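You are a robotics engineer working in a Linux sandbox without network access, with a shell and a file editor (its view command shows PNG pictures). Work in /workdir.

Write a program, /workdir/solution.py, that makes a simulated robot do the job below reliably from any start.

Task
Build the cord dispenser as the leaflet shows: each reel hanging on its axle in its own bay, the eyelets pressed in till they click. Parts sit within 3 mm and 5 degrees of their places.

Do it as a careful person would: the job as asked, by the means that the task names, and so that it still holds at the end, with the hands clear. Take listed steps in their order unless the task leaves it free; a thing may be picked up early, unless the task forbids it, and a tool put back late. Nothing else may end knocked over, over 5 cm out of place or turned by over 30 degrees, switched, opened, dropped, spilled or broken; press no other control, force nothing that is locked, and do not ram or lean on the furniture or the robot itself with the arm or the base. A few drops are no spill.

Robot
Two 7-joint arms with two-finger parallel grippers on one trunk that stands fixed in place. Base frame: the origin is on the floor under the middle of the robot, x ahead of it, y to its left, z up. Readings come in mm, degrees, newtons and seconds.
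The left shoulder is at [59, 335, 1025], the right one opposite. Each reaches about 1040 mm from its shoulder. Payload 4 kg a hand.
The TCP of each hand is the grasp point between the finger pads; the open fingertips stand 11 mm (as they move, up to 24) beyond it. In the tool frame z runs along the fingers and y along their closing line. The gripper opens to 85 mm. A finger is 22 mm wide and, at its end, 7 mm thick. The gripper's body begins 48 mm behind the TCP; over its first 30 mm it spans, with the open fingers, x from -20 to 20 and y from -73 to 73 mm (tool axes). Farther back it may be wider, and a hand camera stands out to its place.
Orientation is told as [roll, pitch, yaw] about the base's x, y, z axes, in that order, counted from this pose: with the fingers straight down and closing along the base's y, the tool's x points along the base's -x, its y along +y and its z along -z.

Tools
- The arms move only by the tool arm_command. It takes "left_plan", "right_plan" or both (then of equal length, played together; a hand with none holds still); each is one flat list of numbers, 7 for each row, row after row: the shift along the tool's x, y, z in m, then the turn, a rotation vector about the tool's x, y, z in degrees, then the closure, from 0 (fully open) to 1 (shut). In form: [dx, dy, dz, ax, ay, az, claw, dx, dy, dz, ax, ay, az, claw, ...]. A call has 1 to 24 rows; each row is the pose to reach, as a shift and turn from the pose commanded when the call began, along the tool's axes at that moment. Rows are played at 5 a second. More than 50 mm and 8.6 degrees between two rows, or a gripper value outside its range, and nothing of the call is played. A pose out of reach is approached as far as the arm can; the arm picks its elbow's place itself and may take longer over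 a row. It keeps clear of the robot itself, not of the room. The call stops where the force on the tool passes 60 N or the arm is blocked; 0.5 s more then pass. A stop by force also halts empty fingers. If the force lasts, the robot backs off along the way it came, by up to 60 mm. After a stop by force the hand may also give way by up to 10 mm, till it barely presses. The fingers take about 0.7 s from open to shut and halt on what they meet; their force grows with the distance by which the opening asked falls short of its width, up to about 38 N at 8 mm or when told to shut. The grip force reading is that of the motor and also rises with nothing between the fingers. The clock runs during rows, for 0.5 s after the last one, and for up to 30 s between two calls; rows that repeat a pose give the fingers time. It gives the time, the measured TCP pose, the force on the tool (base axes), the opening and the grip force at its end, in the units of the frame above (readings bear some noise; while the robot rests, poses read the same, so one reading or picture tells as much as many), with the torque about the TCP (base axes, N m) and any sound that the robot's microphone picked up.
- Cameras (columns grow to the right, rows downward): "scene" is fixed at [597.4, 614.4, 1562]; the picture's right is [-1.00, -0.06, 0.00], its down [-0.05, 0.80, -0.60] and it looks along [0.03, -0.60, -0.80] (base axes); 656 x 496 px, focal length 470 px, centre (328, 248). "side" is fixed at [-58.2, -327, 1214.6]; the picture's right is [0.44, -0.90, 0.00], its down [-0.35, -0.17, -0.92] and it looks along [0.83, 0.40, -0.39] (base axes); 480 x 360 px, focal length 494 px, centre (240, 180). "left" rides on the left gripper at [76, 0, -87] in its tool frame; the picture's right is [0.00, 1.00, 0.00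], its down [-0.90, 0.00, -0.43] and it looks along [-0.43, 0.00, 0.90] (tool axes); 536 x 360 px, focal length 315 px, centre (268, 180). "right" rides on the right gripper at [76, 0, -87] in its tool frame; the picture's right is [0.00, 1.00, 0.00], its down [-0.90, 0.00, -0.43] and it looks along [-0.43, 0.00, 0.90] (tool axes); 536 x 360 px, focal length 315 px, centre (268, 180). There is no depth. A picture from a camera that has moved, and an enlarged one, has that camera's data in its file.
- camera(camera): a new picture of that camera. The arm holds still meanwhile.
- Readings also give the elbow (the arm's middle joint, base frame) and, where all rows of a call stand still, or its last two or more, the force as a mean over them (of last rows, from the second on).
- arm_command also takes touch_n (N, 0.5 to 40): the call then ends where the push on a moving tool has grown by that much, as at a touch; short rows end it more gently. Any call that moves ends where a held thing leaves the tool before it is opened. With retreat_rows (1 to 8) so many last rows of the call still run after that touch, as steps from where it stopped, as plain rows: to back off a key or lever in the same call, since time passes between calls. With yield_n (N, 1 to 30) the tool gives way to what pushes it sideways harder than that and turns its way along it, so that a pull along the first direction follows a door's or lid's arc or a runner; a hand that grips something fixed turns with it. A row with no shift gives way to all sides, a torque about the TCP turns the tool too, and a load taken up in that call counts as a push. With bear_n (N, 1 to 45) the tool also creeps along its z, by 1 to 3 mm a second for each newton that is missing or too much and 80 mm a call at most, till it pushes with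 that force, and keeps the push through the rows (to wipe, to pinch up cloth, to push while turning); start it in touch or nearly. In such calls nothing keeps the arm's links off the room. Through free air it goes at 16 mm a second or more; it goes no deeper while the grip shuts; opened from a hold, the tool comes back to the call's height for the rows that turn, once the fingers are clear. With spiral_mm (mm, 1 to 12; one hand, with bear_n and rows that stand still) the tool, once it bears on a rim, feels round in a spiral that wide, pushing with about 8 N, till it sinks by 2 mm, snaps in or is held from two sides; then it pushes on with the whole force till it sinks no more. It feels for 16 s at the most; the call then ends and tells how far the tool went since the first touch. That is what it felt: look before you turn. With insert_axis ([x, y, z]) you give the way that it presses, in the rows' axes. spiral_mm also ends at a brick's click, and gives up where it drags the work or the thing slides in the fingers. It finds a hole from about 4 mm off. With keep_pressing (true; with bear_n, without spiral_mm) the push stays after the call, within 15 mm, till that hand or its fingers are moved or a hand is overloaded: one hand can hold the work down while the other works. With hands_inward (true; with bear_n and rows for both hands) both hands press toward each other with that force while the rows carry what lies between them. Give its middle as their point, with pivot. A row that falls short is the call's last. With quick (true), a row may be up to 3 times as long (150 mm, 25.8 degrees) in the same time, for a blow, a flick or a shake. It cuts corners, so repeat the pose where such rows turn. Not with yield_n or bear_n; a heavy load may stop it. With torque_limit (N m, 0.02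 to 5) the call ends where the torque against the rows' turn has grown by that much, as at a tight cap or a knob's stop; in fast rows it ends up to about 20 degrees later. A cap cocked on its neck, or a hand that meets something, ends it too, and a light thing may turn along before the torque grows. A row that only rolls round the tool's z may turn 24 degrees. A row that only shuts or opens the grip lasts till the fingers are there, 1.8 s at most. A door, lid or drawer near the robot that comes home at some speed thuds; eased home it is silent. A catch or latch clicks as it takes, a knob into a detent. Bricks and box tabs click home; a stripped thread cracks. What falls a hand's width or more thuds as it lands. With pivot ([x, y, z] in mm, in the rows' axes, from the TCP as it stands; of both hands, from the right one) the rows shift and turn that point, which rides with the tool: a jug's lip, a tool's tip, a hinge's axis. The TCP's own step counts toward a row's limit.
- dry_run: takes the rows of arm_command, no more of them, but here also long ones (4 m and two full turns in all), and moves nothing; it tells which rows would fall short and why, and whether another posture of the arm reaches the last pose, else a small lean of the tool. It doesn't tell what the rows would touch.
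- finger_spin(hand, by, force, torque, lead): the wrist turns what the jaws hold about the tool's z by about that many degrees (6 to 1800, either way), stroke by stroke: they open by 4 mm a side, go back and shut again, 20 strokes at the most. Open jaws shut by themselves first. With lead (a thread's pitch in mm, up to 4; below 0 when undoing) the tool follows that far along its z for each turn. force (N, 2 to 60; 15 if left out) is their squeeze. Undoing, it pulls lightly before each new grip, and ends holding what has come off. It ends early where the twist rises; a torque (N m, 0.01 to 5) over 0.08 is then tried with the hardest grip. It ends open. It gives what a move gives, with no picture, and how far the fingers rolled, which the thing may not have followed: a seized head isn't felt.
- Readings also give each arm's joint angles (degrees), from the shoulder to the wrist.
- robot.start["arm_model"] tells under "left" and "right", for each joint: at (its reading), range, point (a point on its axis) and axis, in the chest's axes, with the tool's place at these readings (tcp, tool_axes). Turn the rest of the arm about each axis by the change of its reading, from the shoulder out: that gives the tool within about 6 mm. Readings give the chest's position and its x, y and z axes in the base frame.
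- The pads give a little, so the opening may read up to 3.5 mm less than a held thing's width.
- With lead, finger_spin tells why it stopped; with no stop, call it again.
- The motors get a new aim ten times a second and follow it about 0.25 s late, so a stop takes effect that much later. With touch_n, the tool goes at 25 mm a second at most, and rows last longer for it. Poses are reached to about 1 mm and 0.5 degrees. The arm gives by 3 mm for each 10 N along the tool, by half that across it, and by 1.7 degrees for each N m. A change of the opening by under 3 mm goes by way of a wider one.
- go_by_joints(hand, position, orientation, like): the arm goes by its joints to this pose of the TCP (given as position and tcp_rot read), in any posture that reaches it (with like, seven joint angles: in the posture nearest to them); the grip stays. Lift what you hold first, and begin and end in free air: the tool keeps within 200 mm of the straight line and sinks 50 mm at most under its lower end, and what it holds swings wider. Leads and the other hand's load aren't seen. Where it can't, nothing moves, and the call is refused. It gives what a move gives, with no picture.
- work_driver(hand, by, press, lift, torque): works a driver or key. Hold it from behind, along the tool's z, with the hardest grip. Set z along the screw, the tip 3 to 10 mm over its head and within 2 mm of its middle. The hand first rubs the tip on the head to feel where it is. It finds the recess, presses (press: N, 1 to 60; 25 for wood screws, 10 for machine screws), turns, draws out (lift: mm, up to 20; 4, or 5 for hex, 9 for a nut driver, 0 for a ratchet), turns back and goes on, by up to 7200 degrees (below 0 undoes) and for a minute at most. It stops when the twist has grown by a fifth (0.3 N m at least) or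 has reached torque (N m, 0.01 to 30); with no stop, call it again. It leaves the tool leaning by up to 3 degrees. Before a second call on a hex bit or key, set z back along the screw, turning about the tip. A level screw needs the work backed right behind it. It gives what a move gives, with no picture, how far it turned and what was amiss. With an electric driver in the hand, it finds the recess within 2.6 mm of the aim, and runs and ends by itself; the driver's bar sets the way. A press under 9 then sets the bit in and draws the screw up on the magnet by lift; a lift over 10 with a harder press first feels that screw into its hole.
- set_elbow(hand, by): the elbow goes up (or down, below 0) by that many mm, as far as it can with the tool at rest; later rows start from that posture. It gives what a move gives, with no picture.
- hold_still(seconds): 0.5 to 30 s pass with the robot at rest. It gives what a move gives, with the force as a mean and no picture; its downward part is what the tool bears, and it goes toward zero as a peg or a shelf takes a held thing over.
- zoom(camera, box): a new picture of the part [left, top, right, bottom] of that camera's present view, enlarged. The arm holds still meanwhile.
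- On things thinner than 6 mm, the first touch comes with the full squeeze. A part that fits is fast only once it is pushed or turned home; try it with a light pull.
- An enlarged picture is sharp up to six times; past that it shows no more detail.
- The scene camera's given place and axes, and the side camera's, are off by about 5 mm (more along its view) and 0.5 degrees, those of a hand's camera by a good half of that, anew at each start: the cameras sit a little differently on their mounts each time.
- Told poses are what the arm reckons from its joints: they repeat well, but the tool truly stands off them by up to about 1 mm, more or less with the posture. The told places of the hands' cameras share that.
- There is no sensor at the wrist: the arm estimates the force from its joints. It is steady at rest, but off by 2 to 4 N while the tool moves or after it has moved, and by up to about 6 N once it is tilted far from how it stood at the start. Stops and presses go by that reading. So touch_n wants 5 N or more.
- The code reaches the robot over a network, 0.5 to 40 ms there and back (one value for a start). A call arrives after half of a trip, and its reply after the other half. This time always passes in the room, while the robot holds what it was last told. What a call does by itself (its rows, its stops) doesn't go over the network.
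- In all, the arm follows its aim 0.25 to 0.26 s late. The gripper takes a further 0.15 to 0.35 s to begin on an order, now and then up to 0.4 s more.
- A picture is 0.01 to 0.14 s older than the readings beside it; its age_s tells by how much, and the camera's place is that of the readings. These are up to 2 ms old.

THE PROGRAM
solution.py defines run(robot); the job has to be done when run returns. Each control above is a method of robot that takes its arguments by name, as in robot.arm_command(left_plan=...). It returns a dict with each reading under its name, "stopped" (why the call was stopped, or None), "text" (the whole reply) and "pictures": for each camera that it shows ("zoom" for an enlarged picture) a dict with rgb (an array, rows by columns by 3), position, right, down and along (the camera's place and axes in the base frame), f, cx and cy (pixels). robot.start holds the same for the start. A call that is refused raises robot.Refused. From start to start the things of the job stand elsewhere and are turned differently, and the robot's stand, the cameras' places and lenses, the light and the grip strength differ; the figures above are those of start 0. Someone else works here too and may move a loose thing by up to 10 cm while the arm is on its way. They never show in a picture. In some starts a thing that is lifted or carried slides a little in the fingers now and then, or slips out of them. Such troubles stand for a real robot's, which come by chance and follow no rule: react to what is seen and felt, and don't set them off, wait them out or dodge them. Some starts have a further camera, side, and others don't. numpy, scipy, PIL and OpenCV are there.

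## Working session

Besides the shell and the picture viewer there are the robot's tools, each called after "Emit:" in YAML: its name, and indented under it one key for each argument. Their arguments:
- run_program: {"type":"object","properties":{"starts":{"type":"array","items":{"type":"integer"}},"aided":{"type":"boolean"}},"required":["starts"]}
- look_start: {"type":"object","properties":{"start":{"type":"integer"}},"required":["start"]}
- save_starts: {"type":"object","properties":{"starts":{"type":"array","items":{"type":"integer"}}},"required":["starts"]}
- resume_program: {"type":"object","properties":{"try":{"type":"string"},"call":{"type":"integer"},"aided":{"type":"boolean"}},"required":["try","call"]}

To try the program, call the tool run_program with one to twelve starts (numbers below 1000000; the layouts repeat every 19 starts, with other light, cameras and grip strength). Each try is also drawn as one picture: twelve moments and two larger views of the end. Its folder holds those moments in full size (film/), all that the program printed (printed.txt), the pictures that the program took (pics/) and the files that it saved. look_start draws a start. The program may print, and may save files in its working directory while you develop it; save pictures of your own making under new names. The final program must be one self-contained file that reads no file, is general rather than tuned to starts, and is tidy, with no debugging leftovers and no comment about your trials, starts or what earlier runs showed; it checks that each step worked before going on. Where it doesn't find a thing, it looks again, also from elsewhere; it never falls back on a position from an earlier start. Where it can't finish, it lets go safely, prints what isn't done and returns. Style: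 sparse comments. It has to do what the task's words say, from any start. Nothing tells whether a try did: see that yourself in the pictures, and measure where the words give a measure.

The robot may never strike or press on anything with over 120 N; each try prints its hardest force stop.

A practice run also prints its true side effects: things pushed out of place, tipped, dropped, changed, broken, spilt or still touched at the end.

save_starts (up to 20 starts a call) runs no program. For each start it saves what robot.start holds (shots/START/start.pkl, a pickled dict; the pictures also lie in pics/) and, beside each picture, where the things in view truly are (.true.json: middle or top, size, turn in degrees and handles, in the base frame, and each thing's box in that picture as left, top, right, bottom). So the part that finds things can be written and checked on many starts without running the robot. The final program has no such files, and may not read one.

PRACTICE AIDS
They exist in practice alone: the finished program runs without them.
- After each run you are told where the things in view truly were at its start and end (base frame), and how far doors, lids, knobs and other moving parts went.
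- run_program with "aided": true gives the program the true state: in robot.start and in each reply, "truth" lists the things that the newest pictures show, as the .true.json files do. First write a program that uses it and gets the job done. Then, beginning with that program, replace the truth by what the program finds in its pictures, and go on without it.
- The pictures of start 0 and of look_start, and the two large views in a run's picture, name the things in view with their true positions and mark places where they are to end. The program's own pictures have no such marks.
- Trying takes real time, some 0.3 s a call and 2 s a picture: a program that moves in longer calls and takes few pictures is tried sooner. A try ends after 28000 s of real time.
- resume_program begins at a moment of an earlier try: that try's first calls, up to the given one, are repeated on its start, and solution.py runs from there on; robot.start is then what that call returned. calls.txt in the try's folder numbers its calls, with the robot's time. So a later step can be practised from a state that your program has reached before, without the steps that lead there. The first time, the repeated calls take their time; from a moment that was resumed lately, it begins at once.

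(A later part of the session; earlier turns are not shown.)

```bash
cd /workdir && wc -l src/* solution.py && ls runs | tail -15 && cat dev/final.py
```

```text
    69 src/10_geom.py
   234 src/20_shapes.py
   138 src/30_fit.py
   306 src/40_search.py
   199 src/50_arm.py
   211 src/55_bench.py
   638 src/60_job.py
  1771 solution.py
  3566 total
017_start120
017_start121
017_start129
018_start122
018_start123
018_start124
018_start125
018_start126
018_start127
018_start128
018_start130
018_start131
018_start132
018_start133
018_start134
import glob,re
s=''.join(open(f).read() for f in sorted(glob.glob('/workdir/src/*.py')))
s=''.join(l for l in s.splitlines(True) if not l.strip().startswith('dbg(') and not l.rstrip().endswith('# dbg'))
open('/workdir/solution.py','w').write(s)
compile(s,'s','exec')
for i,l in enumerate(s.splitlines(),1):
    if len(l)>120 or 'dbg' in l: print(i,l)
print(len(s.splitlines()),'lines')
```

```bash
cd /workdir && cat src/60_job.py | head -520
```

```text
# ---------------------------------------------------------------- the job

SURVEY_SPOTS = ((620, -230), (790, -200), (740, 30), (590, 30), (620, 310), (810, 290))
AWKWARD = 16


class Job:
    def __init__(self, robot):
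        self.arms = [Arm(robot, "left"), Arm(robot, "right")]
        self.bench = Bench()
        self.held = self.grasp = self.in_hand = None
        self.tries_in_hand = 0

    # ------------------------------------------------------------ moving about

    def overhead(self, pose):
        """The pose raised till the hand passes over everything on the table."""
        return raised(pose, max(0, self.bench.top(self.held) + 18 - apply(pose, hand_shape(0).corners)[:, 2].min()))

    def detour(self, goal):
        """Where a joint's end bars the straight way, gets to above goal by the joints, high over the table."""
        arm, lift = self.arm, 70 + (self.held.kind.size.max() / 2 if self.held else 0)
        start, end = (raised(self.overhead(raised(pose, -lift)), lift) for pose in (arm.aim, goal))
        for _ in range(5):
            if not arm.play(arm.way(arm.aim, raised(arm.aim, start[2, 3] - arm.aim[2, 3]), 20, 8)):
                return arm.swing(end)
        raise Setback(f"the {arm.name} arm is stuck")

    def travel(self, goal):
        arm = self.arm
        far = norm((place(goal) - place(arm.aim))[:2]) > 25 or norm(to_twist(inv(arm.aim) @ goal)[3:]) > 12
        try:
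            for via in (self.overhead(arm.aim), self.overhead(goal)) if far else ():
                if not np.allclose(via, arm.aim) and not np.allclose(via, goal):
                    arm.move(via)
            arm.move(goal)
        except OutOfReach:
            self.detour(goal)
            arm.move(goal)

    def carry(self, goal):
        try:
            self.skim(goal)
        except OutOfReach:
            self.detour(goal)

    def skim(self, goal):
        """Takes the held part to over goal, no higher than the things on the way require."""
        arm, height = self.arm, self.arm.aim[2, 3]
        points = np.vstack([hand_shape(self.grasp.width).skin, apply(self.in_hand, self.held.shape.skin)])

        def at_height(pose):
            return raised(pose, height - pose[2, 3])

        def free(pose):
            return self.bench.room(apply(at_height(pose), points) - 8 * Z, self.held, within=11) > 10

        # What stands far back is first drawn forward, away from the leaflet.
        behind = arm.aim[0, 3] - max(goal[0, 3], self.bench.base[0, 3] + 30)
        for end in [shift(-behind) @ arm.aim] * int(behind > 30) + [goal]:
            way = [arm.aim, *arm.way(arm.aim, end, 8, 3)]
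            for k, pose in enumerate(way):
                if not free(pose):
                    if k > 2:
                        arm.move(at_height(way[k - 2]), 20)
                    while not all(map(free, way[k:k + 8])):
                        height += 6
                    arm.move(at_height(arm.aim), 20)
            arm.move(at_height(end), 20)
            dbg('  carried', height - self.bench.table)

    def park(self):
        self.travel(level((470, self.arm.side * 470, 1080), self.arm.side * 45) @ DOWN)
        if np.abs(np.subtract(self.arm.joints[:6], USUAL_JOINTS)).max() > 80:
            with contextlib.suppress(Setback):
                self.arm.swing(self.arm.aim)

    def use(self, arm):
        if arm is not self.arm:
            self.park()
            self.arm = arm

    # ------------------------------------------------------------ finding things

    def view_of(self, spot, distance, avoid=()):
        """A view of a spot on the table, from another side than the views to avoid."""
        spot = np.r_[spot[:2], self.bench.table + 25]
        if self.held:
            self.arm.move(raised(self.overhead(raised(self.arm.aim, -60)), 60), 20)
        else:
            self.use(min(self.arms, key=lambda arm: norm(spot - arm.shoulder) - 120 * (arm is self.arm)))
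        self.travel(self.overhead(self.arm.viewpoint(spot, distance, [place(view.pose) for view in avoid])))
        if not self.held:
            self.arm.grip(OPEN)
        view = self.arm.look()
        if self.held:
            self.check_hold()
            view.screens.append((self.held.shape, self.held.pose))
        return view

    def survey(self):
        bench = self.bench
        for arm in self.arms:
            arm.calibrate()
        views = [self.view_of(spot, 340) for spot in SURVEY_SPOTS]
        self.find_base(views[2:4])
        if not label_shows(views, bench.base):
            bench.set_base(bench.base @ turn(z=180))
        for name, count in KIT.items():
            kind = KINDS[name]
            for score, pose in detect(views, kind, kind.rests[:1], bench.table, bench.things(), 5 * count + 2):
                if bench.missing(name) and not occupied(kind, pose, bench.things()):
                    dbg('found', kind.name, score, to_twist(pose))
                    if score < kind.good + 0.13:
                        bench.last_seen[name] = place(pose)
                        break
                    bench.add(kind, pose)
        for name in KIT:
            with contextlib.suppress(Setback):
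                self.search(name)

    def find_base(self, views=()):
        bench, views = self.bench, list(views)
        known, kind = bench.base is not None, Kind("base", bench.assembly, "wood", 0.5)
        facing = heading(bench.base) if known else 0
        for spot in [*([place(bench.base)] * 2 if known else [None]), *SURVEY_SPOTS]:
            if spot is not None:
                views.append(self.view_of(spot, 340, views))
            poses = [level(place(guess), facing + wrap(heading(guess) - facing, 180))
                     for view in views[-2:] for guess in candidates(view, kind, kind.rests, bench.table, (), 6)]
            if known:
                poses = [bench.base] + [pose @ shift(0, y) for pose in poses for y in BAYS.values()]
            pose, score = max((fit(views[-2:], bench.assembly, pose, (3, 3, 1 if known else 5, 0.1, 0.1, 1))
                               for pose in poses), key=second, default=(None, 0))
            dbg('find base', score, pose is not None and to_twist(pose))
            if score > kind.good:
                if not known and abs(pose[2, 3] - bench.table) > 4:
                    bench.table = pose[2, 3]
                return bench.set_base(level((*pose[:2, 3], bench.table), heading(pose)))
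        raise Setback("the base is not to be found")

    def sightings(self, kind):
        """Yields poses at which a part may lie, looking first where one was last seen."""
        bench, views = self.bench, []
        spots = [bench.last_seen[kind.name]] * 2 if kind.name in bench.last_seen else []
        for spot in [*spots, *sorted(SURVEY_SPOTS, key=lambda spot: norm(spots[0][:2] - spot) if spots else 0)]:
            views.append(self.view_of(spot, 290, views))
            view, things = views[-1:], bench.things()
            seats = [raised(bench.base @ shift(*seat), 2) for seat in bench.open_seats(kind.name)]
            yield from (seat for seat in seats if match(view, kind, seat, np.full(6, 1.5), things)[1] > kind.good)
            for rests in (kind.rests, kind.odd_rests):
                for score, pose in detect(view, kind, rests, bench.table, things)[:4]:
                    if score > 0.65 * kind.good:
                        yield pose

    def search(self, name):
        """Looks for the missing parts of a sort, and returns the loose ones."""
        bench, examined = self.bench, []
        for pose in self.sightings(KINDS[name]) if bench.missing(name) else ():
            if all(norm(place(pose) - other) > 25 for other in examined):
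                examined.append(place(pose))
                dbg(' candidate', 0.5, to_twist(pose))
                if self.examine(KINDS[name], pose) and not bench.missing(name):
                    break
        if not bench.loose(name):
            raise Setback(f"no {name} is to be found")
        return bench.loose(name)

    def examine(self, kind, guess):
        """Looks at what may be a part from several sides. True if it is one; it is then added to the bench."""
        bench, things, wide, close, poses = self.bench, self.bench.things(), [], [], [guess]
        middle = apply(guess, kind.inner).mean(0)
        for _ in range(3):
            wide.append(self.view_of(middle, 200 + kind.size.max() / 3, wide))
            close.append(self.arm.look(apply(guess, kind.shape.corners), 40) if kind.size.max() < 100 else wide[-1])
            poses += candidates(wide[-1], kind, kind.rests + kind.odd_rests, bench.table, things, 5,
                                (middle[:2] - 55, middle[:2]))
        over = shift(z=2 * kind.shape.corners[:, 2].min() + kind.size[2]) @ turn(y=180)
        trials = [(pose, 0) for pose in [*poses, guess @ over]]
        for spread, keep in ((3, 6), (1.5, 3), (1, 1)):
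            freedom = np.r_[[spread] * 3, np.minimum(spread * 4, spread * 200 / np.maximum(
                np.roll(kind.size, 1), np.roll(kind.size, 2)))]
            trials = sorted((match(close, kind, pose, freedom, things) for pose, _ in trials), key=second)[-keep:]
        pose, score = trials[0]
        if kind.shape is GUIDE_RAIL and abs(pose[2, 2]) > 0.7:
            # The plain underside fits either side; only the bosses tell them apart.
            pose = pose if pose[2, 2] > 0 else pose @ over
            dbg('   bosses', fit(close, bosses_shape(), pose, (1, 1, 2.5, 0.1, 0.1, 0.1), things)[1])
            upright = fit(close, bosses_shape(), pose, (1, 1, 2.5, 0.1, 0.1, 0.1), things)[1] > 0.28
            pose = match(close, kind, pose if upright else pose @ over, 2 * freedom, things)[0]
        pose, score = kind.plainest(pose, bench.table), score * handiness(guess)
        dbg(' examine', kind.name, score, to_twist(pose), can_lie(kind, pose, bench.table, bench.things()))
        if score < 0.9 * kind.good or not can_lie(kind, pose, bench.table, things):
            return False
        bench.add(kind, pose)
        return True

    # ------------------------------------------------------------ measuring

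    def see_base(self, views, shifts=(0,)):
        """Finds the base exactly, close to where it was. False if it is not there."""
        bench = self.bench
        loose = [(part.shape, part.pose) for part in bench.loose()]
        guess = level(place(bench.base), heading(bench.base))
        pose, score = max((fit(views, bench.assembly, guess @ shift(x), (2, 2, 1, 0.15, 0.15, 0.8), loose)
                           for x in shifts), key=second)
        dbg('  base', score, to_twist(pose))
        way = norm(place(pose) - place(guess))
        there = way < 10 and score > (0.33 if way < 2 else 0.45)
        if there:
            bench.set_base(pose)
        return there

    def see_part(self, part, view, coloured=True):
        """Finds a loose part exactly, close to where it was. Returns how far off that was."""
        before, others = part.pose, self.bench.things(part)
        freedom = freedom_at(before, 2.5, 0.1, 0.1, 2) * part.kind.telling
        pose, score = fit([view], part.shape, before, freedom, others)
        dbg('  see', part.name, score, to_twist(inv(before) @ pose), place(pose), colour_share([view], part.kind, pose, others))
        share = colour_share([view], part.kind, pose, others)
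        if score < (0.65 if part.shape is AXLE and share > 0.7 else 0.85) * part.kind.good or coloured and share < 0.25:
            raise self.bench.lose(part, "is not where it was")
        part.pose = pose
        return part.way_to(before, LEVEL)

    def check_hold(self):
        part = self.held
        part.pose = self.arm.pose @ self.in_hand
        if self.arm.gap < self.grasp.width / 2:
            self.held = None
            raise self.bench.lose(part, "has slipped out of the fingers")

    def see_held(self, view=None):
        """Finds how the held part sits in the fingers. Returns how far it has shifted."""
        self.check_hold()
        part, tool, guess = self.held, self.arm.pose, self.held.pose
        small = part.shape in (EYELET, AXLE)
        if small or view is None:
            view = self.arm.look(part.corners(), 30)
        freedom = freedom_at(guess, 1.5, 0.4, 0.4, 0.2 if small else 2, tool[:3, 1]) * part.kind.telling
        if part.shape in RAILS:
            freedom[4] = 2
        for width in (1, 4):
            trials = [fit([view], part.shape, raised(guess, -slid), freedom * width)
                      for slid in range(0, 30 if part.shape is CHEEK else 18, 4)]
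            pose, score = max(trials, key=lambda trial: trial[1] - 0.005 * norm(place(trial[0]) - place(guess)))
            dbg('  held', score, to_twist(inv(guess) @ pose), 'gap', self.arm.gap)
            if score > part.kind.good:
                if part.shape is AXLE and abs(pose[2, 3] - guess[2, 3]) < 1.5:
                    pose[2, 3] = guess[2, 3]
                part.pose, self.in_hand = pose, inv(tool) @ pose
                return part.way_to(guess)
        raise Setback(f"the {part.name} has shifted in the fingers")

    # ------------------------------------------------------------ planning

    def plans(self, part, start, targets, exact=True):
        """The easiest way to take a part from start to each of the targets."""
        best, easiest = [Plan(np.inf, None, None, None, None)] * len(targets), self.bench.easiest
        for arm, grasp in itertools.product(self.arms, part.how.grasps):
            cost = grasp.cost + (arm is not self.arm)
            if any(cost < plan.cost for plan in best) and (grasp.exact or not exact):
                taking, source = easiest(arm, part, start, grasp.pose, part.opening(grasp))
                for k, target in enumerate(targets):
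                    if cost + taking < best[k].cost:
                        putting, end = easiest(arm, part, raised(target, 1), grasp.pose, grasp.width + 8)
                        plan = Plan(cost + taking + putting, arm, grasp, source, raised(end, -1))
                        best[k] = min(best[k], plan, key=first)
        return best

    def fetch(self, name, targets):
        """Picks up the handiest part for the most awkward of the targets, and returns that target."""
        for attempt in range(5):
            parts = self.search(name) if attempt else self.bench.loose(name)
            parts = [part for part in parts if self.bench.on_base(part)] or parts
            table = [[(plan.cost, plan, part) for plan in self.plans(part, part.pose, targets)] for part in parts]
            options = [min(column, key=first) for column in zip(*table)]
            cost, plan, part = max([option for option in options if option[0] < AWKWARD] or [min(options, key=first)],
                                   key=first)
            dbg(' plan', name, plan.arm and plan.arm.name, plan.cost, plan.arm and (place(plan.start), lean_of(plan.start @ plan.grasp.pose), np.array(plan.arm.posture(plan.start @ plan.grasp.pose)), np.array(plan.arm.posture(plan.end @ plan.grasp.pose))))
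            if cost < AWKWARD or not self.rearrange(part, targets, cost):
                self.pick(part, plan, mounting=True)
                return plan.end
        raise Setback(f"the {name} cannot be taken to its place")

    def rearrange(self, part, targets, limit=np.inf):
        """Sets a part down where it is easier to take on to a target. False if that gains nothing."""
        extras, stations = self.bench.stations(part)
        onward = np.array([60 - 30 * pose[2, 2] if part.shape in RAILS and pose[2, 2] < 0.9 else
                           min(map(first, self.plans(part, pose, targets)), default=0) for pose in stations])
        plans = self.plans(part, part.pose, stations, exact=False)
        if all(plan.cost + cost == np.inf for plan, cost in zip(plans, onward)):
            good = np.argsort(onward)[:12]
            onward = [min(onward[good] + [*map(first, self.plans(part, pose, stations[good], exact=False))])
                      if plan.arm else np.inf for plan, pose in zip(plans, stations)]
        options = [plan._replace(cost=extra + plan.cost + cost)
                   for extra, plan, cost in zip(extras, plans, onward) if plan.arm and cost < limit - 4]
        if options:
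            plan = min(options, key=first)
            dbg(' rearrange', part.name, plan.arm.name, plan.cost, to_twist(plan.end), lean_of(plan.start @ plan.grasp.pose), lean_of(plan.end @ plan.grasp.pose))
            self.pick(part, plan)
            self.set_down(plan.end)
        return bool(options)

    # ------------------------------------------------------------ picking up and setting down

    def hover(self, part, grasp):
        """Brings the open hand just short of its grasp and finds the part exactly."""
        for _ in range(4):
            goal = part.pose @ grasp.pose
            self.travel(raised(goal, part.corners()[:, 2].max() + 14 - apply(goal, hand_shape(0).corners)[:, 2].min()))
            self.arm.grip(part.opening(grasp))
            if self.see_part(part, self.arm.look(part.corners())) < 4:
                return
        raise self.bench.lose(part, "does not keep still")

    def reach_down(self, part, grasp):
        arm, goal = self.arm, part.pose @ grasp.pose
        arm.trim()
        arm.feel(goal, 8, 5)
        if arm.pose[2, 3] > goal[2, 3] + 3:
            self.bench.blocked.append(goal)
            arm.move(raised(arm.pose, 30))
            raise self.bench.lose(part, "cannot be reached by the fingers")

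    def centre_axle(self, reel, grasp):
        """Centres the reel between the fingers, then the axle, whose length proves that it is there."""
        arm = self.arm
        self.reach_down(reel, grasp)
        arm.grip(grasp.width - 2)
        arm.grip(OPEN)
        self.reach_down(reel, pinch(0, (0, 0, 0), 63, 7, np.degrees(np.arcsin(grasp.pose[0, 2]))))
        arm.grip(58)
        length = arm.gap
        dbg('  squeeze', arm.gap)
        arm.grip(reel.opening(grasp))
        arm.move(raised(reel.pose @ grasp.pose, 3), 8)
        if length < 61.3:
            self.bench.threaded.remove(reel.name)
            self.bench.last_seen["axle"] = place(reel.pose)
            raise Setback(f"the {reel.name} has no axle in it")

    def pick(self, part, plan, mounting=False):
        if not plan.arm:
            raise self.bench.lose(part, "cannot be grasped where it lies")
        self.use(plan.arm)
        arm, grasp, part.pose = plan.arm, plan.grasp, plan.start
        self.hover(part, grasp)
        if mounting and part.shape is REEL:
            self.centre_axle(part, grasp)
        self.reach_down(part, grasp)
        arm.grip(0)
        lag = to_twist(inv(arm.pose) @ part.pose @ grasp.pose)
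        dbg('  gap', arm.gap, arm.force, lag)
        if abs(arm.gap - grasp.width + 1) > (3 if grasp.exact else 8):
            self.bench.blocked.append(part.pose @ grasp.pose)
            arm.grip(max(arm.gap, grasp.width) + part.how.spare)
            arm.move(raised(arm.aim, 30))
            raise self.bench.lose(part, "was not between the fingers")
        self.held, self.grasp, self.tries_in_hand = part, grasp, 0
        self.in_hand = from_twist(lag * (1, 0, 1, 0, 1, 0)) @ inv(grasp.pose)
        arm.move(raised(arm.aim, 14), 5)

    def let_go(self):
        self.check_hold()
        self.held = None
        self.arm.grip(self.arm.gap + 9)

    def set_down(self, pose=None):
        """Sets the held part down at pose, or else wherever that is easiest."""
        part, arm, bench = self.held, self.arm, self.bench
        if pose is None:
            options = [(extra, *bench.easiest(arm, part, station, inv(self.in_hand), self.grasp.width + 8))
                       for extra, station in zip(*bench.stations(part))]
            pose = min(options, key=lambda option: option[0] + min(option[1], 99))[2]
        self.carry(pose @ inv(self.in_hand))
        arm.move(raised(pose @ inv(self.in_hand), 25), 20)
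        with contextlib.suppress(Setback):
            self.see_held()
        if self.held:
            arm.settle(raised(pose @ inv(self.in_hand), 13))
            arm.feel(raised(pose @ inv(self.in_hand), -0.5), 6, 2)
            self.let_go()
            arm.move(arm.aim @ shift(z=-35), 8)
            bench.lose(part, "has been set down")
            if any(alike(pose, home, 3) for home in bench.homes[part.name]):
                bench.add(part.kind, pose)

    # ------------------------------------------------------------ mounting

    def line_up(self, end):
        """Brings the held part just above where it engages. end is its seat's pose in the base's frame."""
        part, arm, bench = self.held, self.arm, self.bench
        self.carry(bench.base @ end @ inv(self.in_hand))
        for looks, height in enumerate((15, 5, 2, 2, 2)):
            view = arm.look()
            self.see_held(view)
            if not self.see_base([view], (0,) if looks else range(-60, 61, 12)):
                self.find_base()
                raise Setback("the base was not where it had been")
            sideways = part.way_to(bench.base @ end, LEVEL)
            dbg('  off', sideways, to_twist(inv(bench.base @ end) @ part.pose))
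            arm.trim()
            arm.move(raised(bench.base @ end @ inv(self.in_hand), part.how.entry + height), 3 if looks else 20)
            if looks > 1 and sideways < 1.5:
                return

    def lower(self, end):
        """Lowers the held part into its seat; where it sits on a rim, it tries a little to each side."""
        part, arm = self.held, self.arm
        for nudge in ((0, 0), (-2, 0), (2, 0), (0, 1.7), (0, -1.7)):
            goal = self.bench.base @ shift(*nudge) @ end @ inv(self.in_hand)
            if any(nudge):
                arm.settle(raised(goal, part.how.entry + 2))
            for _ in range(2):
                free = arm.force  # dbg
                arm.feel(raised(goal, 1 if part.shape is REEL else -1.5), 7 if part.shape is REEL else 10, 1.5)
                self.check_hold()
                dbg('  down', nudge, to_twist(inv(self.bench.base @ end) @ part.pose), arm.force - free)
                if arm.pose[2, 3] < goal[2, 3] + part.how.engaged:
                    return
            arm.move(raised(arm.pose, part.how.entry + 3), 4)
            if self.see_held() > 3:
                break
        raise Setback(f"the {part.name} does not go in")

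    def bear_down(self, force, clicks):
        """Presses harder step by step, up to force or till more clicks are heard than so far."""
        arm, free = self.arm, self.arm.force
        for _ in range(force // 3):
            if arm.force[2] - free[2] < force and arm.clicks == clicks:
                arm.push(4)
                dbg('  push', place(arm.pose), arm.force - free)
        arm.move(arm.pose, 4)

    def press_home(self, part, clicks):
        """Presses on the top of a part with the shut fingertips."""
        arm, top = self.arm, apply(part.pose, (0, 0, part.shape.corners[:, 2].max()))
        poses = [pinch(0, top, 0, -abs(lean) / 8, lean, heading(self.bench.base) + yaw).pose
                 for lean in LEANS for yaw in range(0, 360, 180 if part.shape is CHEEK else 30)]
        goal = min(poses, key=lambda pose: arm.effort(pose) - 3 * self.bench.room(
            apply(pose, hand_shape(0).skin), part, within=3))
        self.travel(raised(goal, 45))
        arm.grip(0)
        arm.settle(raised(goal, 12))
        arm.feel(raised(goal, -6), 5, 2)
        self.bear_down(25 if part.shape is EYELET else 8, clicks)
        arm.move(raised(goal, 60), 20)
        arm.grip(40)

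    def is_seated(self, part, end, within=3.0):
        """Looks whether a part is in its seat; if in doubt, from further sides too."""
        views = [self.arm.look()]
        while True:
            self.see_base(views)
            seat = self.bench.base @ end
            freedom = np.array([1.5, 1.5, 2.5, 1.5, 1.5, 1]) * part.kind.telling
            part.pose, score = max((fit(views, part.shape, raised(seat, height), freedom, self.bench.things(part))
                                    for height in (0, part.how.entry)), key=second)
            dbg('  result', score, to_twist(inv(seat) @ part.pose), part.way_to(seat))
            if score > part.kind.good and part.way_to(seat) < within:
                return True
            if len(views) == 3:
                return False
            views.append(self.view_of(place(seat), 230, views))

    def put(self, end):
        part, arm, bench = self.held, self.arm, self.bench
        self.line_up(end)
        clicks = arm.clicks
        self.lower(end)
        if part.shape is not REEL:
            self.bear_down(25 if part.shape is EYELET else 4, clicks)
        self.let_go()
        arm.move(raised(arm.aim, 50), 20)
        if part.shape is EYELET:
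            if arm.clicks == clicks:
                self.press_home(part, clicks)
            home = arm.clicks > clicks or self.is_seated(part, end, 1.4)
        else:
            home = self.is_seated(part, end)
            if not home and part.shape is not REEL and part.way_to(bench.base @ end, LEVEL) < 4:
                self.press_home(part, self.arm.clicks)
                home = self.is_seated(part, end)
        if not home:
            raise bench.lose(part, "has not gone home")
        bench.set_seat(part, min(STEPS[part.name], key=lambda seat: norm(seat - place(end))))

    def thread(self, reel):
        """Pushes the held axle through a reel where it lies. A reel that gives way shows that the axle missed."""
        axle, arm, bench = self.held, self.arm, self.bench
        reel.pose = bench.easiest(arm, axle, reel.pose, self.grasp.pose, 18)[1]

        def goal(y, z):
            return reel.pose @ shift(0, y, z) @ inv(self.in_hand)

        def push_to(y, z):
            arm.trim()
            arm.feel(goal(y, z), 8, 3)
            dbg('  in', to_twist(inv(reel.pose) @ arm.pose @ self.in_hand))
            self.check_hold()
            return self.see_part(reel, arm.look(), False)

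        self.carry(goal(-68, 0))
        arm.move(goal(-64, 14), 12)
        self.see_held()
        self.see_part(reel, arm.look(), False)
        arm.move(goal(-60, 0), 5)
        try:
            for z in (0, 1.6, -1.6):
                arm.settle(goal(-56.5, z))
                if push_to(-49.5, z) < 1.5:
                    break
            else:
                raise Setback(f"the axle does not find the bore of the {reel.name}")
            for y in (-40, -22, -2):
                given = push_to(y, z)
                z -= 0.8 * (given > 2)
```

```bash
cd /workdir && sed -n 520,640p src/60_job.py; cat src/55_bench.py
```

```text
                z -= 0.8 * (given > 2)
                if given > 7 and y < -30:
                    raise Setback(f"the axle pushes the {reel.name} away")
        except Setback:
            if not self.held:
                bench.threaded.add(reel.name)
                bench.last_seen[reel.name] = place(reel.pose)
            arm.move(goal(-65, 0), 5)
            raise
        self.let_go()
        bench.parts.remove(axle)
        bench.threaded.add(reel.name)
        arm.move(goal(-15, 2), 8)

    def tuck_in(self, reel):
        """Looks whether an axle sticks out of a reel; if so, pushes it in with the side of the shut fingers."""
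        bench, views = self.bench, []
        for _ in range(2):
            self.view_of(place(reel.pose), 230, views)
            views.append(self.arm.look(apply(reel.pose, REEL.corners * (1, 3.5, 1))))
        offset, arm = axle_offset(views, reel.pose, bench.things()), self.arm
        dbg('  tuck', offset)
        facing = reel.pose @ turn(z=180 * (offset > 0))
        outward = shift(*(offset + 7 * np.sign(offset)) * reel.pose[:3, 1])
        goals = [facing @ pinch(0, (0, -44, 0), 0, 5, 0, yaw, tilt).pose
                 for yaw in (-90, 90) for tilt in both_ways(0, 15, 30)]
        goals = [goal for goal in goals if arm.effort(goal) < np.inf and all(
            bench.room(apply(pose, hand_shape(0).skin), reel) > 2 for pose in (goal, outward @ goal))]
        if abs(offset) > 7 and goals:
            goal = min(goals, key=arm.effort)
            self.travel(self.overhead(outward @ goal))
            arm.grip(0)
            arm.move(raised(outward @ goal, 45), 20)
            for pose in (outward @ goal, goal):
                arm.feel(pose, 8, 4)
            arm.move(self.overhead(arm.aim), 10)

    def prepare_reel(self, reel):
        """Takes a step towards a reel that lies ready with its axle in it. True if it does already."""
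        bench, threaded = self.bench, reel.name in self.bench.threaded
        cradled = lies_like(raised(reel.kind.rests[0], bench.table), reel.pose, 3)
        roomy = bench.room(apply(reel.pose, REEL.skin * (1.2, 2.6, 1)), reel, floor=False) > 1
        if not (cradled or threaded and roomy and reel.pose[2, 2] > 0.99) and self.rearrange(reel, []):
            return False
        if not threaded:
            self.search("axle")
            self.fetch("axle", [reel.pose])
            self.thread(reel)
        elif bench.last_seen.pop(reel.name, None) is not None:
            self.tuck_in(reel)
        return threaded

    def prepare(self, part):
        """Does what a part needs before it is fetched. True if it is to be fetched now."""
        for seat in self.bench.open_seats(part.name) if part.shape is EYELET else ():
            if norm(place(part.pose) - apply(self.bench.base, seat)) < 5 and part.pose[2, 2] > 0.9:
                self.press_home(part, self.arm.clicks)
                if not self.is_seated(part, shift(*seat)):
                    raise self.bench.lose(part, "has not gone home")
                self.bench.set_seat(part, seat)
                return False
        return part.shape is not REEL or self.prepare_reel(part)

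    def advance(self, name):
        """Mounts one part of a sort, or takes a step towards that."""
        bench = self.bench
        if self.held:
            self.check_hold()
            self.tries_in_hand += 1
            if self.tries_in_hand > 3 or self.held.name != name or not self.grasp.exact:
                return self.set_down()
        elif not self.prepare(self.search(name)[-1]):
            return None
        seats = [bench.base @ shift(*seat) for seat in bench.open_seats(name)]
        if not self.held:
            return self.put(inv(bench.base) @ self.fetch(name, seats))
        cost, end = min((bench.easiest(self.arm, self.held, seat, inv(self.in_hand), self.grasp.width + 8)
                         for seat in seats), key=first)
        return self.put(inv(bench.base) @ end) if cost < np.inf else self.set_down()

    def mount(self, name):
        """Mounts one part of a sort, trying again after setbacks."""
        count, troubles = len(self.bench.open_seats(name)), Counter()
        for _ in range(24):
            try:
                self.advance(name)
            except Setback as setback:
                dbg('SETBACK', setback)
                troubles[str(setback)] += 1
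                if troubles[str(setback)] > 5:
                    raise
            if len(self.bench.open_seats(name)) < count:
                return
        raise Setback(f"the {name} cannot be taken to its place")

    def withdraw(self):
        """Sets down what is still held, if need be straight below, and takes the hand out of the way."""
        for attempt in range(4):
            with contextlib.suppress(Setback):
                if self.held and attempt < 2:
                    self.set_down()
                elif self.held:
                    self.arm.feel(raised(self.arm.aim, self.bench.table - self.arm.aim[2, 3]), 6, 5)
                    self.let_go()
                return self.park()
        return print("The hand could not be taken clear.")


def run(robot):
    job = Job(robot)
    try:
        job.survey()
        for name in STEPS:
            while job.bench.open_seats(name):
                job.mount(name)
    except Setback as setback:
        print(f"Giving up: {setback}. Not mounted:",
              ", ".join(name for name in STEPS for _ in job.bench.open_seats(name)))
    job.withdraw()

# ---------------------------------------------------------------- how each part is handled

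# A grasp's pose is the tool's, in the part's frame. One that is not exact only serves to move a part on the table.
Grasp = namedtuple("Grasp", "cost width pose exact")
# spare: extra opening on the way in; twins: turns that leave the part the same;
# entry: the height above its seat at which it meets its neighbours; engaged: the height below which it is in.
Handling = namedtuple("Handling", "spare twins entry engaged grasps")
Plan = namedtuple("Plan", "cost arm grasp start end")


def pinch(cost, point, width, depth, lean=0, yaw=0, tilt=0, exact=True):
    """A grasp with the fingertips depth past point; lean turns about the closing line, tilt about the part's y."""
    pose = shift(*point) @ turn(y=-tilt) @ turn(z=yaw) @ turn(y=-lean) @ DOWN @ shift(z=depth - fingertip(width))
    return Grasp(cost, width, pose, exact)


def both_ways(*values):
    return sorted({e * value for value in values for e in (-1, 1)}, key=abs)


LEANS = both_ways(*range(0, 41, 5))


def cheek_grasps():
    for lean in LEANS:
        yield pinch(0, (0, 0, 50), 18, 14, lean)
    for lean in both_ways(0, 20, 35, 45, 55, 90):
        yield pinch(4, (0, 0, 52), 44, 1.5, lean, 90, exact=False)
    for lean, tilt in itertools.product((-90, 90), repeat=2):
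        yield pinch(4, (0, 0, 35), 70, 4, lean, 90, tilt, False)


def rail_grasps():
    """A tilted hand holds a rail across its diagonal, and so reaches farther."""
    for tilt, depth, y, lean in itertools.product(both_ways(0, 12, 17, 22, 28), (10, 7, 4), both_ways(0, 7),
                                                  both_ways(0, 5, 10, 15)):
        yield pinch(abs(lean) / 10 + abs(y) / 10 + 2 * bool(tilt) + ((10 - depth) / 3) ** 2,
                    (0, y, 5), 23.5 if tilt else 22, depth, lean, 90, tilt)
    for y, depth in itertools.product(both_ways(0, 55, 95), (3.5, -0.5)):
        for tilt in both_ways(0, 25, 90, 147, 180):
            yield pinch(6 + abs(y) / 20 - depth / 2, (0, y, 5), 10 if abs(tilt) == 90 else 23, depth, 0, 90, tilt,
                        exact=False)
    for y, lean, tilt in itertools.product(both_ways(110), both_ways(25, 35), both_ways(8, 15)):
        yield pinch(10, (0, y, 5), 23, 2 - abs(lean) / 6, lean, 90, tilt, False)


def eyelet_grasps():
    for lean in range(0, 56, 5):
        yield pinch(lean / 10, (0, 0, 5.5), 18, max(0.5, 4 - lean / 8), lean)
    for lean in both_ways(20, 45, 65, 90, 115, 180):
        yield pinch(5, (0, 0, 5.5), 18, 0.5 if lean % 90 else 4, lean, exact=abs(lean) < 50)
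    for side in (-1, 1):
        yield pinch(5, (3.5 * side, 0, 2), 18, 1.5, 135 * side, exact=False)


def axle_grasps():
    for tilt, depth in itertools.product(both_ways(0, 5, 10, 15, 20, 30), (7.5, 3.5)):
        yield pinch(7.5 - depth + abs(tilt) / 10, (0, -35.4, 0), 10, depth, 0, -90, tilt)
    for y, lean, depth in itertools.product(both_ways(0, 15, 30), both_ways(0, 25, 50), (3.5, 1)):
        yield pinch(5 - depth + abs(y) / 15, (0, y, 0), 10, depth, lean, -90, exact=False)


def reel_grasps():
    for lean in LEANS:
        yield pinch(0, (0, 0, 18.5), 46, 4 - 8 * np.tan(np.radians(abs(lean))), lean)
    for tilt in range(0, 360, 30):
        for depth in (6, -1):
            yield pinch(5 - depth / 3, (0, 0, 0), 46, depth, 0, 90, tilt, False)
        for lean in both_ways(40, 55):
            yield pinch(5, (0, -21 * np.sign(lean), 0), 56, 10, lean, 90, tilt, False)


HALF_TURNS = [turn(), turn(z=180)]
HANDLING = {
    CHEEK: Handling(16, HALF_TURNS, 12, 8, [*cheek_grasps()]),
    **dict.fromkeys(RAILS, Handling(9, HALF_TURNS, 11, 7, [*rail_grasps()])),
    EYELET: Handling(10, [turn(z=yaw) for yaw in range(0, 360, 15)], 10, 6.5, [*eyelet_grasps()]),
    AXLE: Handling(12, HALF_TURNS, 3, 3, [*axle_grasps()]),
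    REEL: Handling(26, HALF_TURNS, 20, 9, [*reel_grasps()]),
}

# The leaflet's steps: a sort of part and its seats in the frame of the dispenser's base.
STEPS = {
    "cheek": [(0, y, 8) for y in SLOTS],
    "tie rail": [(PIN_X, 0, 38)],
    "guide rail": [(-PIN_X, 0, 38)],
    "eyelet": [(-PIN_X, y, 52) for y in BAYS.values()],
    **{colour + " reel": [(0, y, 63.5)] for colour, y in BAYS.items()},
}
KIT = {**{name: len(seats) for name, seats in STEPS.items()}, "axle": len(BAYS)}


# ---------------------------------------------------------------- what is known of the things on the table

class Part:
    def __init__(self, kind, pose):
        self.kind, self.name, self.shape, self.pose = kind, kind.name, kind.shape, pose
        self.how = HANDLING[self.shape]
        self.seat = None

    def opening(self, grasp):
        return grasp.width + (self.how.spare if grasp.exact else 9)

    def corners(self):
        return apply(self.pose, self.shape.corners)

    def way_to(self, pose, axes=(1, 1, 1)):
        """The longest way that any corner has to that pose."""
        return norm((self.corners() - apply(pose, self.shape.corners)) * axes, axis=1).max()


class Bench:
    def __init__(self):
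        self.table, self.base, self.assembly = TABLE, None, BASE
        self.parts, self.racks, self.threaded, self.blocked = [], [], set(), []
        self.homes = {name: [] for name in KIT}
        self.last_seen = {}

    def things(self, *but):
        return [(BASE, self.base), *self.racks] + [(part.shape, part.pose) for part in self.parts if part not in but]

    def loose(self, name=None):
        return [part for part in self.parts if not part.seat and name in (None, part.name)]

    def open_seats(self, name):
        return [seat for seat in STEPS.get(name, ()) if all(part.seat != seat for part in self.parts)]

    def missing(self, name):
        known = sum(part.name == name for part in self.parts)
        return known + len(self.threaded) * (name == "axle") < KIT[name]

    def add(self, kind, pose):
        pose = kind.plainest(pose, self.table)
        part, homes = Part(kind, pose), self.homes[kind.name]
        self.parts.append(part)
        for seat, twin in itertools.product(self.open_seats(kind.name), HALF_TURNS):
            if kind.shape is not EYELET and part.way_to(self.base @ shift(*seat) @ twin) < 2.5:
                self.set_seat(part, seat)
        if lies_like(raised(kind.rests[0], self.table), pose, 1) and len(homes) < KIT[kind.name]:
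            homes.append(pose)
            if kind.shape in RACKS:
                self.racks.append((RACKS[kind.shape], pose))

    def lose(self, part, why):
        self.parts.remove(part)
        self.last_seen[part.name] = place(part.pose)
        return Setback(f"the {part.name} {why}")

    def set_base(self, pose):
        self.base = pose
        for part in self.parts:
            if part.seat:
                part.pose = pose @ shift(*part.seat)

    def set_seat(self, part, seat):
        part.seat, whole = seat, Shape(6)
        whole.add(self.assembly, 0 * Z)
        whole.add(part.shape, np.array(seat))
        self.assembly = whole
        self.set_base(self.base)
        self.blocked.clear()

    def top(self, *but):
        return max([self.table + 70] + [part.corners()[:, 2].max() for part in self.parts if part not in but])

    def room(self, points, *but, within=8, floor=True):
        """How far the points stay from the table and the things on it."""
        within = min(points[:, 2].min() - self.table, within) if floor else within
        return clearance(points[points[:, 2] < self.table + 130], self.things(*but), within)

    def on_base(self, part):
        return BASE.distance(apply(inv(self.base) @ part.pose, part.shape.skin) * LEVEL + 10 * Z).min() < 0

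    def easiest(self, arm, part, pose, grasp, gap):
        """(cost, pose) of the twin of a part's pose at which the grasp is easiest."""
        best = (np.inf, pose)
        for cost, twin in sorted(((arm.effort(pose @ t @ grasp), pose @ t) for t in part.how.twins), key=first):
            if cost < best[0]:
                tool = twin @ grasp
                room = self.room(apply(tool, hand_shape(gap).skin), part)
                cost += 3 * max(0, 1 - room) + 6 * sum(norm(to_twist(inv(tool) @ bad)) < 10 for bad in self.blocked)
                best = min(best, (cost if room > -2.5 else np.inf, twin), key=first)
        return best

    def free_spots(self, part):
        """The roomiest spot near a part, and the roomiest near the middle of the table."""
        homes = np.array([home[:2, 3] for homes in self.homes.values() for home in homes])
        spots = grid(homes.min(0) + 40, (self.base[0, 3] + 40, homes[:, 1].max()), 25, self.table)
        taken = np.vstack([apply(at, shape.skin)[:, :2] for shape, at in self.things(part)])
        lack = np.maximum(part.kind.size.max() / 2 + 45 - KDTree(taken).query(spots[:, :2])[0], 0)
        return [spots[np.argmin(8 * lack + norm(spots - near, axis=1))]
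                for near in (place(part.pose), (600, 0, self.table))]

    def stations(self, part):
        """The costs and poses of the places where a part can be set down to be grasped anew."""
        kind, homes = part.kind, self.homes[part.name]
        found = [(0, home) for home in homes]
        if part.shape in RAILS:
            found += [(8, shift(x) @ home @ kind.centred(kind.resting((0, roll), 1.5))) for home in homes
                      for x in (5, 18) for roll in both_ways(57, 112, 180)
                      if np.cos(np.radians(roll)) > part.pose[2, 2] - 0.1]
        else:
            lying = {EYELET: [(0, 90)], CHEEK: [(0, 0), (90, 0)]}.get(part.shape, [(0, 0)])
            found += [(8, level(spot, yaw) @ kind.centred(kind.resting(angles, 3 * (part.shape is EYELET))))
                      for spot in self.free_spots(part)
                      for angles in lying for yaw in range(0, 360 if any(angles) else 180, 30)]
        outline = part.shape.skin * 1.1
        found = [(cost, pose) for cost, pose in found if part.way_to(pose) > 6
                 and self.room(apply(raised(pose, 4 + part.how.entry * (not cost)), outline), part) > 0]
        return [*map(first, found)], np.array([*map(second, found)])
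```

```bash
cd /workdir && cat src/50_arm.py; cat dev/s.sh; cat dev/ed.py
```

```text
# ---------------------------------------------------------------- an arm and its camera

DOWN = turn(y=180)
LENS = shift(76, 0, -87) @ turn(y=-25.55) @ turn(z=90)
OPEN = 85.3
USUAL_JOINTS = (-38, 20, -30, 80, 10, 83)


class Setback(Exception):
    """A step did not work out and may be tried again."""


class OutOfReach(Setback):
    """The arm does not get there from its present posture."""


def lean_of(pose):
    """The tool's lean from the vertical, as a rotation vector in the base frame."""
    axis = np.cross(-Z, pose[:3, 2])
    return unit(axis) * np.degrees(np.arctan2(norm(axis), -pose[2, 2]))


def yaw_of(pose):
    return heading(turn(*-lean_of(pose)) @ pose)


def raised(pose, height):
    return shift(z=height) @ pose


class Arm:
    def __init__(self, robot, name):
        self.robot, self.name = robot, name
        self.side = 1 if name == "left" else -1
        self.shoulder = np.add(robot.start["chest position"], robot.start["arm_model"][name]["point"][1])
        self.mount_error = np.eye(4)
        self.opening = OPEN
        self.clicks = 0
        self.read(robot.start)
        self.aim = self.pose
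        self.cast = (0, 0)
        self.cast = colour_cast(self.view(robot.start["pictures"][name]))

    def call(self, control, **arguments):
        try:
            reply = control(**arguments)
        except self.robot.Refused as refusal:
            raise Setback(f"the robot refused a call: {refusal}") from refusal
        self.clicks += len(re.findall("heard:.*(?:snap|click)", reply["text"]))
        return reply

    def read(self, reply):
        angles = Rotation.from_euler("xyz", reply[self.name + "_tcp_rot"], degrees=True)
        self.pose = shift(*reply[self.name + "_position"]) @ turn(*angles.as_rotvec(degrees=True)) @ DOWN
        self.gap = reply[self.name + "_finger_gap"]
        self.force = np.array(reply[self.name + "_contact_force"])
        self.joints = reply[self.name + "_joint angles"]

    def posture(self, pose):
        """The wrist's distance from the shoulder, its bend and its roll, with the elbow up and out."""
        out = place(pose) - 309.5 * pose[:3, 2] - self.shoulder
        span, ahead = norm(out), unit(out)
        outward = unit(np.cross(Z, ahead))
        elbow = 0.82 * np.cross(ahead, outward) + 0.57 * self.side * outward
        slant = np.arccos(np.clip((span ** 2 + 314.5 ** 2 - 421 ** 2) / (2 * span * 314.5), -1, 1))
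        forearm = (np.cos(slant) * ahead - np.sin(slant) * elbow) @ pose[:3, :3]
        return span, np.degrees(np.arccos(forearm[2])), -self.side * np.degrees(np.arctan2(forearm[1], forearm[0]))

    def strain(self, pose):
        """0 for an easy pose, growing towards the arm's limits; infinite beyond them."""
        span, bend, roll = self.posture(pose)
        if not 300 < span < 731 or bend > 113 or abs(roll) > 177:
            return np.inf
        return (max(span - 690, 0) / 20) ** 2 + (max(abs(roll) - 160, 0) / 6) ** 2 + max(bend - 103, 0) / 5

    def effort(self, pose):
        """How unhandy it is to work at a pose, coming from above."""
        if pose[2, 2] > -0.4:
            return np.inf
        return (max(self.strain(pose), self.strain(raised(pose, 40))) + abs(self.posture(pose)[2] - 125) / 80
                + (norm(lean_of(pose)) / 25) ** 2)

    def play(self, poses, **options):
        """Plays poses as rows. Returns why the arm stopped early, or None."""
        claw = float(np.interp(self.opening, (0, 20.9, 42.8, OPEN), (1, 0.75, 0.5, 0)))
        for done in range(0, len(poses), 20):
            batch = poses[done:done + 20]
            rows = [[*to_twist(inv(self.aim) @ pose) / (1e3, 1e3, 1e3, 1, 1, 1), claw] for pose in batch]
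            reply = self.call(self.robot.arm_command, **{self.name + "_plan": np.ravel(rows).tolist()}, **options)
            self.read(reply)
            if reply["stopped"] or "out of reach" in reply["text"]:
                self.aim = self.pose
                return reply["stopped"] or "out of reach"
            self.aim = batch[-1]
        return None

    def way(self, start, goal, step, turn_step):
        """Poses on the straight line to goal; the wrist rolls the way round that its joint allows."""
        spin = wrap(yaw_of(goal) - yaw_of(start))
        if abs(spin) > 5 or norm(place(goal) - place(start)) > 120:
            roll = wrap(self.posture(goal)[2] + 180 * (self.joints[5] < 0))
            spin += 360 * round((self.side * (self.joints[6] - roll) - spin) / 360)
        a, b = (np.r_[place(pose), lean_of(pose)] for pose in (start, goal))
        count = int(max(norm(b[:3] - a[:3]) / step, (norm(b[3:] - a[3:]) + abs(spin)) / turn_step)) + 1
        strides = np.ones(count) if count < 2 or step < 10 else np.r_[0.4, np.ones(count - 1), 0.5, 0.15]
        return [from_twist(a + t * (b - a)) @ turn(z=yaw_of(start) + t * spin) @ DOWN
                for t in np.cumsum(strides) / strides.sum()]

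    def move(self, goal, step=45.0, turn_step=8.0):
        for _ in range(3):
            gap = self.gap
            stop = self.play(self.way(self.aim, goal, step, turn_step))
            if self.gap < gap - 6:
                raise Setback(f"something has slipped out of the {self.name} hand")
            if stop is None or np.abs(to_twist(inv(goal) @ self.pose)).max() < 1.5:
                return
            if stop != "out of reach" and "left the tool" not in stop:
                break
        raise (OutOfReach if stop == "out of reach" else Setback)(f"the {self.name} arm stopped: {stop}")

    def swing(self, goal):
        """Goes to goal by the joints, ending in the usual posture."""
        angles = Rotation.from_matrix((goal @ DOWN)[:3, :3]).as_euler("xyz", degrees=True)
        self.read(self.call(self.robot.go_by_joints, hand=self.name, position=place(goal).tolist(),
                            orientation=angles.tolist(), like=[*USUAL_JOINTS, float(self.posture(goal)[2])]))
        self.aim = goal
        dbg('unwind', self.joints, to_twist(inv(self.aim) @ self.pose))

    def feel(self, goal, force, step=3.0):
        """Moves slowly to goal, or till the hand meets that force."""
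        self.play(self.way(self.aim, goal, step, 2.0), touch_n=force)

    def push(self, depth):
        """Aims deeper than the hand can go, at a slant that makes the yielding arm press straight down."""
        inward = unit((self.shoulder - place(self.aim)) * (1, 1, 0))
        goal = shift(*depth * (0.22 * inward - Z)) @ self.aim
        self.play(self.way(self.aim, goal, 2.0, 2.0) + [goal])

    def trim(self, share=0.8):
        """Takes the arm's present lag behind its aim into account for the next move."""
        self.aim = self.aim @ from_twist(to_twist(inv(self.aim) @ self.pose) * share * np.repeat((1, 0.6), 3))

    def settle(self, goal):
        """Moves to a goal nearby as exactly as the arm can."""
        for _ in range(3):
            self.trim()
            self.move(goal, 3)
            if norm(to_twist(inv(goal) @ self.pose)) < 0.55:
                return

    def grip(self, opening):
        if opening != self.opening:
            self.opening = opening
            self.play([self.aim] * 3)

    def view(self, picture):
        return View(picture, self.pose @ LENS @ self.mount_error, [(hand_shape(self.gap, False), self.pose)], self.cast)

    def look(self, points=None, margin=18):
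        """A picture of the hand's camera, enlarged to the given points if any."""
        if points is not None:
            whole = self.view(self.robot.start["pictures"][self.name])
            pixels = np.clip(whole.project(points), 0, whole.size)
            half = whole.size / 2 * np.clip(((np.ptp(pixels, axis=0) + 2 * margin) / whole.size).max(), 0.25, 1)
            middle = np.clip((pixels.min(0) + pixels.max(0)) / 2, half, whole.size - half)
            if half[0] < 0.42 * whole.size[0]:
                box = [int(v) for v in (*(middle - half), *(middle + half))]
                return self.view(self.call(self.robot.zoom, camera=self.name, box=box)["pictures"]["zoom"])
        return self.view(self.call(self.robot.camera, camera=self.name)["pictures"][self.name])

    def calibrate(self):
        """Finds how the camera sits on its mount from where it sees the open finger pads."""
        pads = pads_shape(self.gap)
        views = [self.look(apply(self.pose, half), 26) for half in np.split(pads.points, 2)]
        for view in views:
            view.screens = []
        seen, score = max((fit(views, pads, self.pose @ shift(*offset), (1.7, 1.7, 1.7, 0.2, 0.2, 0.2), finest=0.05)
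                           for offset in itertools.product((-5, 0, 5), repeat=3)), key=lambda trial: trial[1])
        dbg('cal', score)
        if score > 0.65:
            self.mount_error = inv(LENS) @ inv(seen) @ views[0].pose
        return score > 0.65

    def viewpoint(self, spot, distance, avoid=()):
        """The easiest pose whose camera looks steeply at spot, from other sides than the eyes to avoid."""
        out = spot - self.shoulder
        bearing = np.degrees(np.arctan2(out[1], out[0]))
        best, least = None, np.inf
        for lean, yaw in itertools.product(range(0, 41, 8), range(0, 181, 15)):
            pose = turn(z=bearing) @ turn(y=-lean) @ turn(z=self.side * yaw) @ DOWN
            pose[:3, 3] = spot - apply(pose @ LENS, distance * unit(np.array([0, -0.12, 1])))
            sight = unit(place(pose @ LENS) - spot)
            cost = self.strain(pose) + 12 * (1 - sight[2]) + abs(self.posture(pose)[2] - self.joints[6]) / 40
            cost += sum(12 * max(0, 0.5 - norm(sight - unit(eye - spot))) for eye in avoid)
            if cost < least:
                best, least = pose, cost
        return self.viewpoint(spot - 0.05 * out, distance) if best is None else best

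cd /workdir; python3 dev/sum.py runs/$1 2>&1 | sed 's/^[a-z]* | //' | awk -F'[][]' -v a=${2:-0} -v b=${3:-9999} '$2>=a&&$2<=b' | grep -v "False" | sed -E 's/TEXT \["stopped in row [0-9]+ \((left|right) hand\): //; s/([ [-][0-9]{2,})\.[0-9]*/\1/g; s/SETBACK /! /' | cut -c1-90
import glob
class Ed:
    def __init__(s,k): s.p=glob.glob(f'/workdir/src/{k}*.py')[0];s.s=open(s.p).read()
    def r(s,a,b):
        if s.s.count(a)!=1: print('!! count',s.s.count(a),a[:70])
        s.s=s.s.replace(a,b);open(s.p,'w').write(s.s);return s
    def between(s,a,b,new):
        i=s.s.index(a);j=s.s.index(b,i) if b else len(s.s);s.s=s.s[:i]+new+s.s[j:];open(s.p,'w').write(s.s);return s
```

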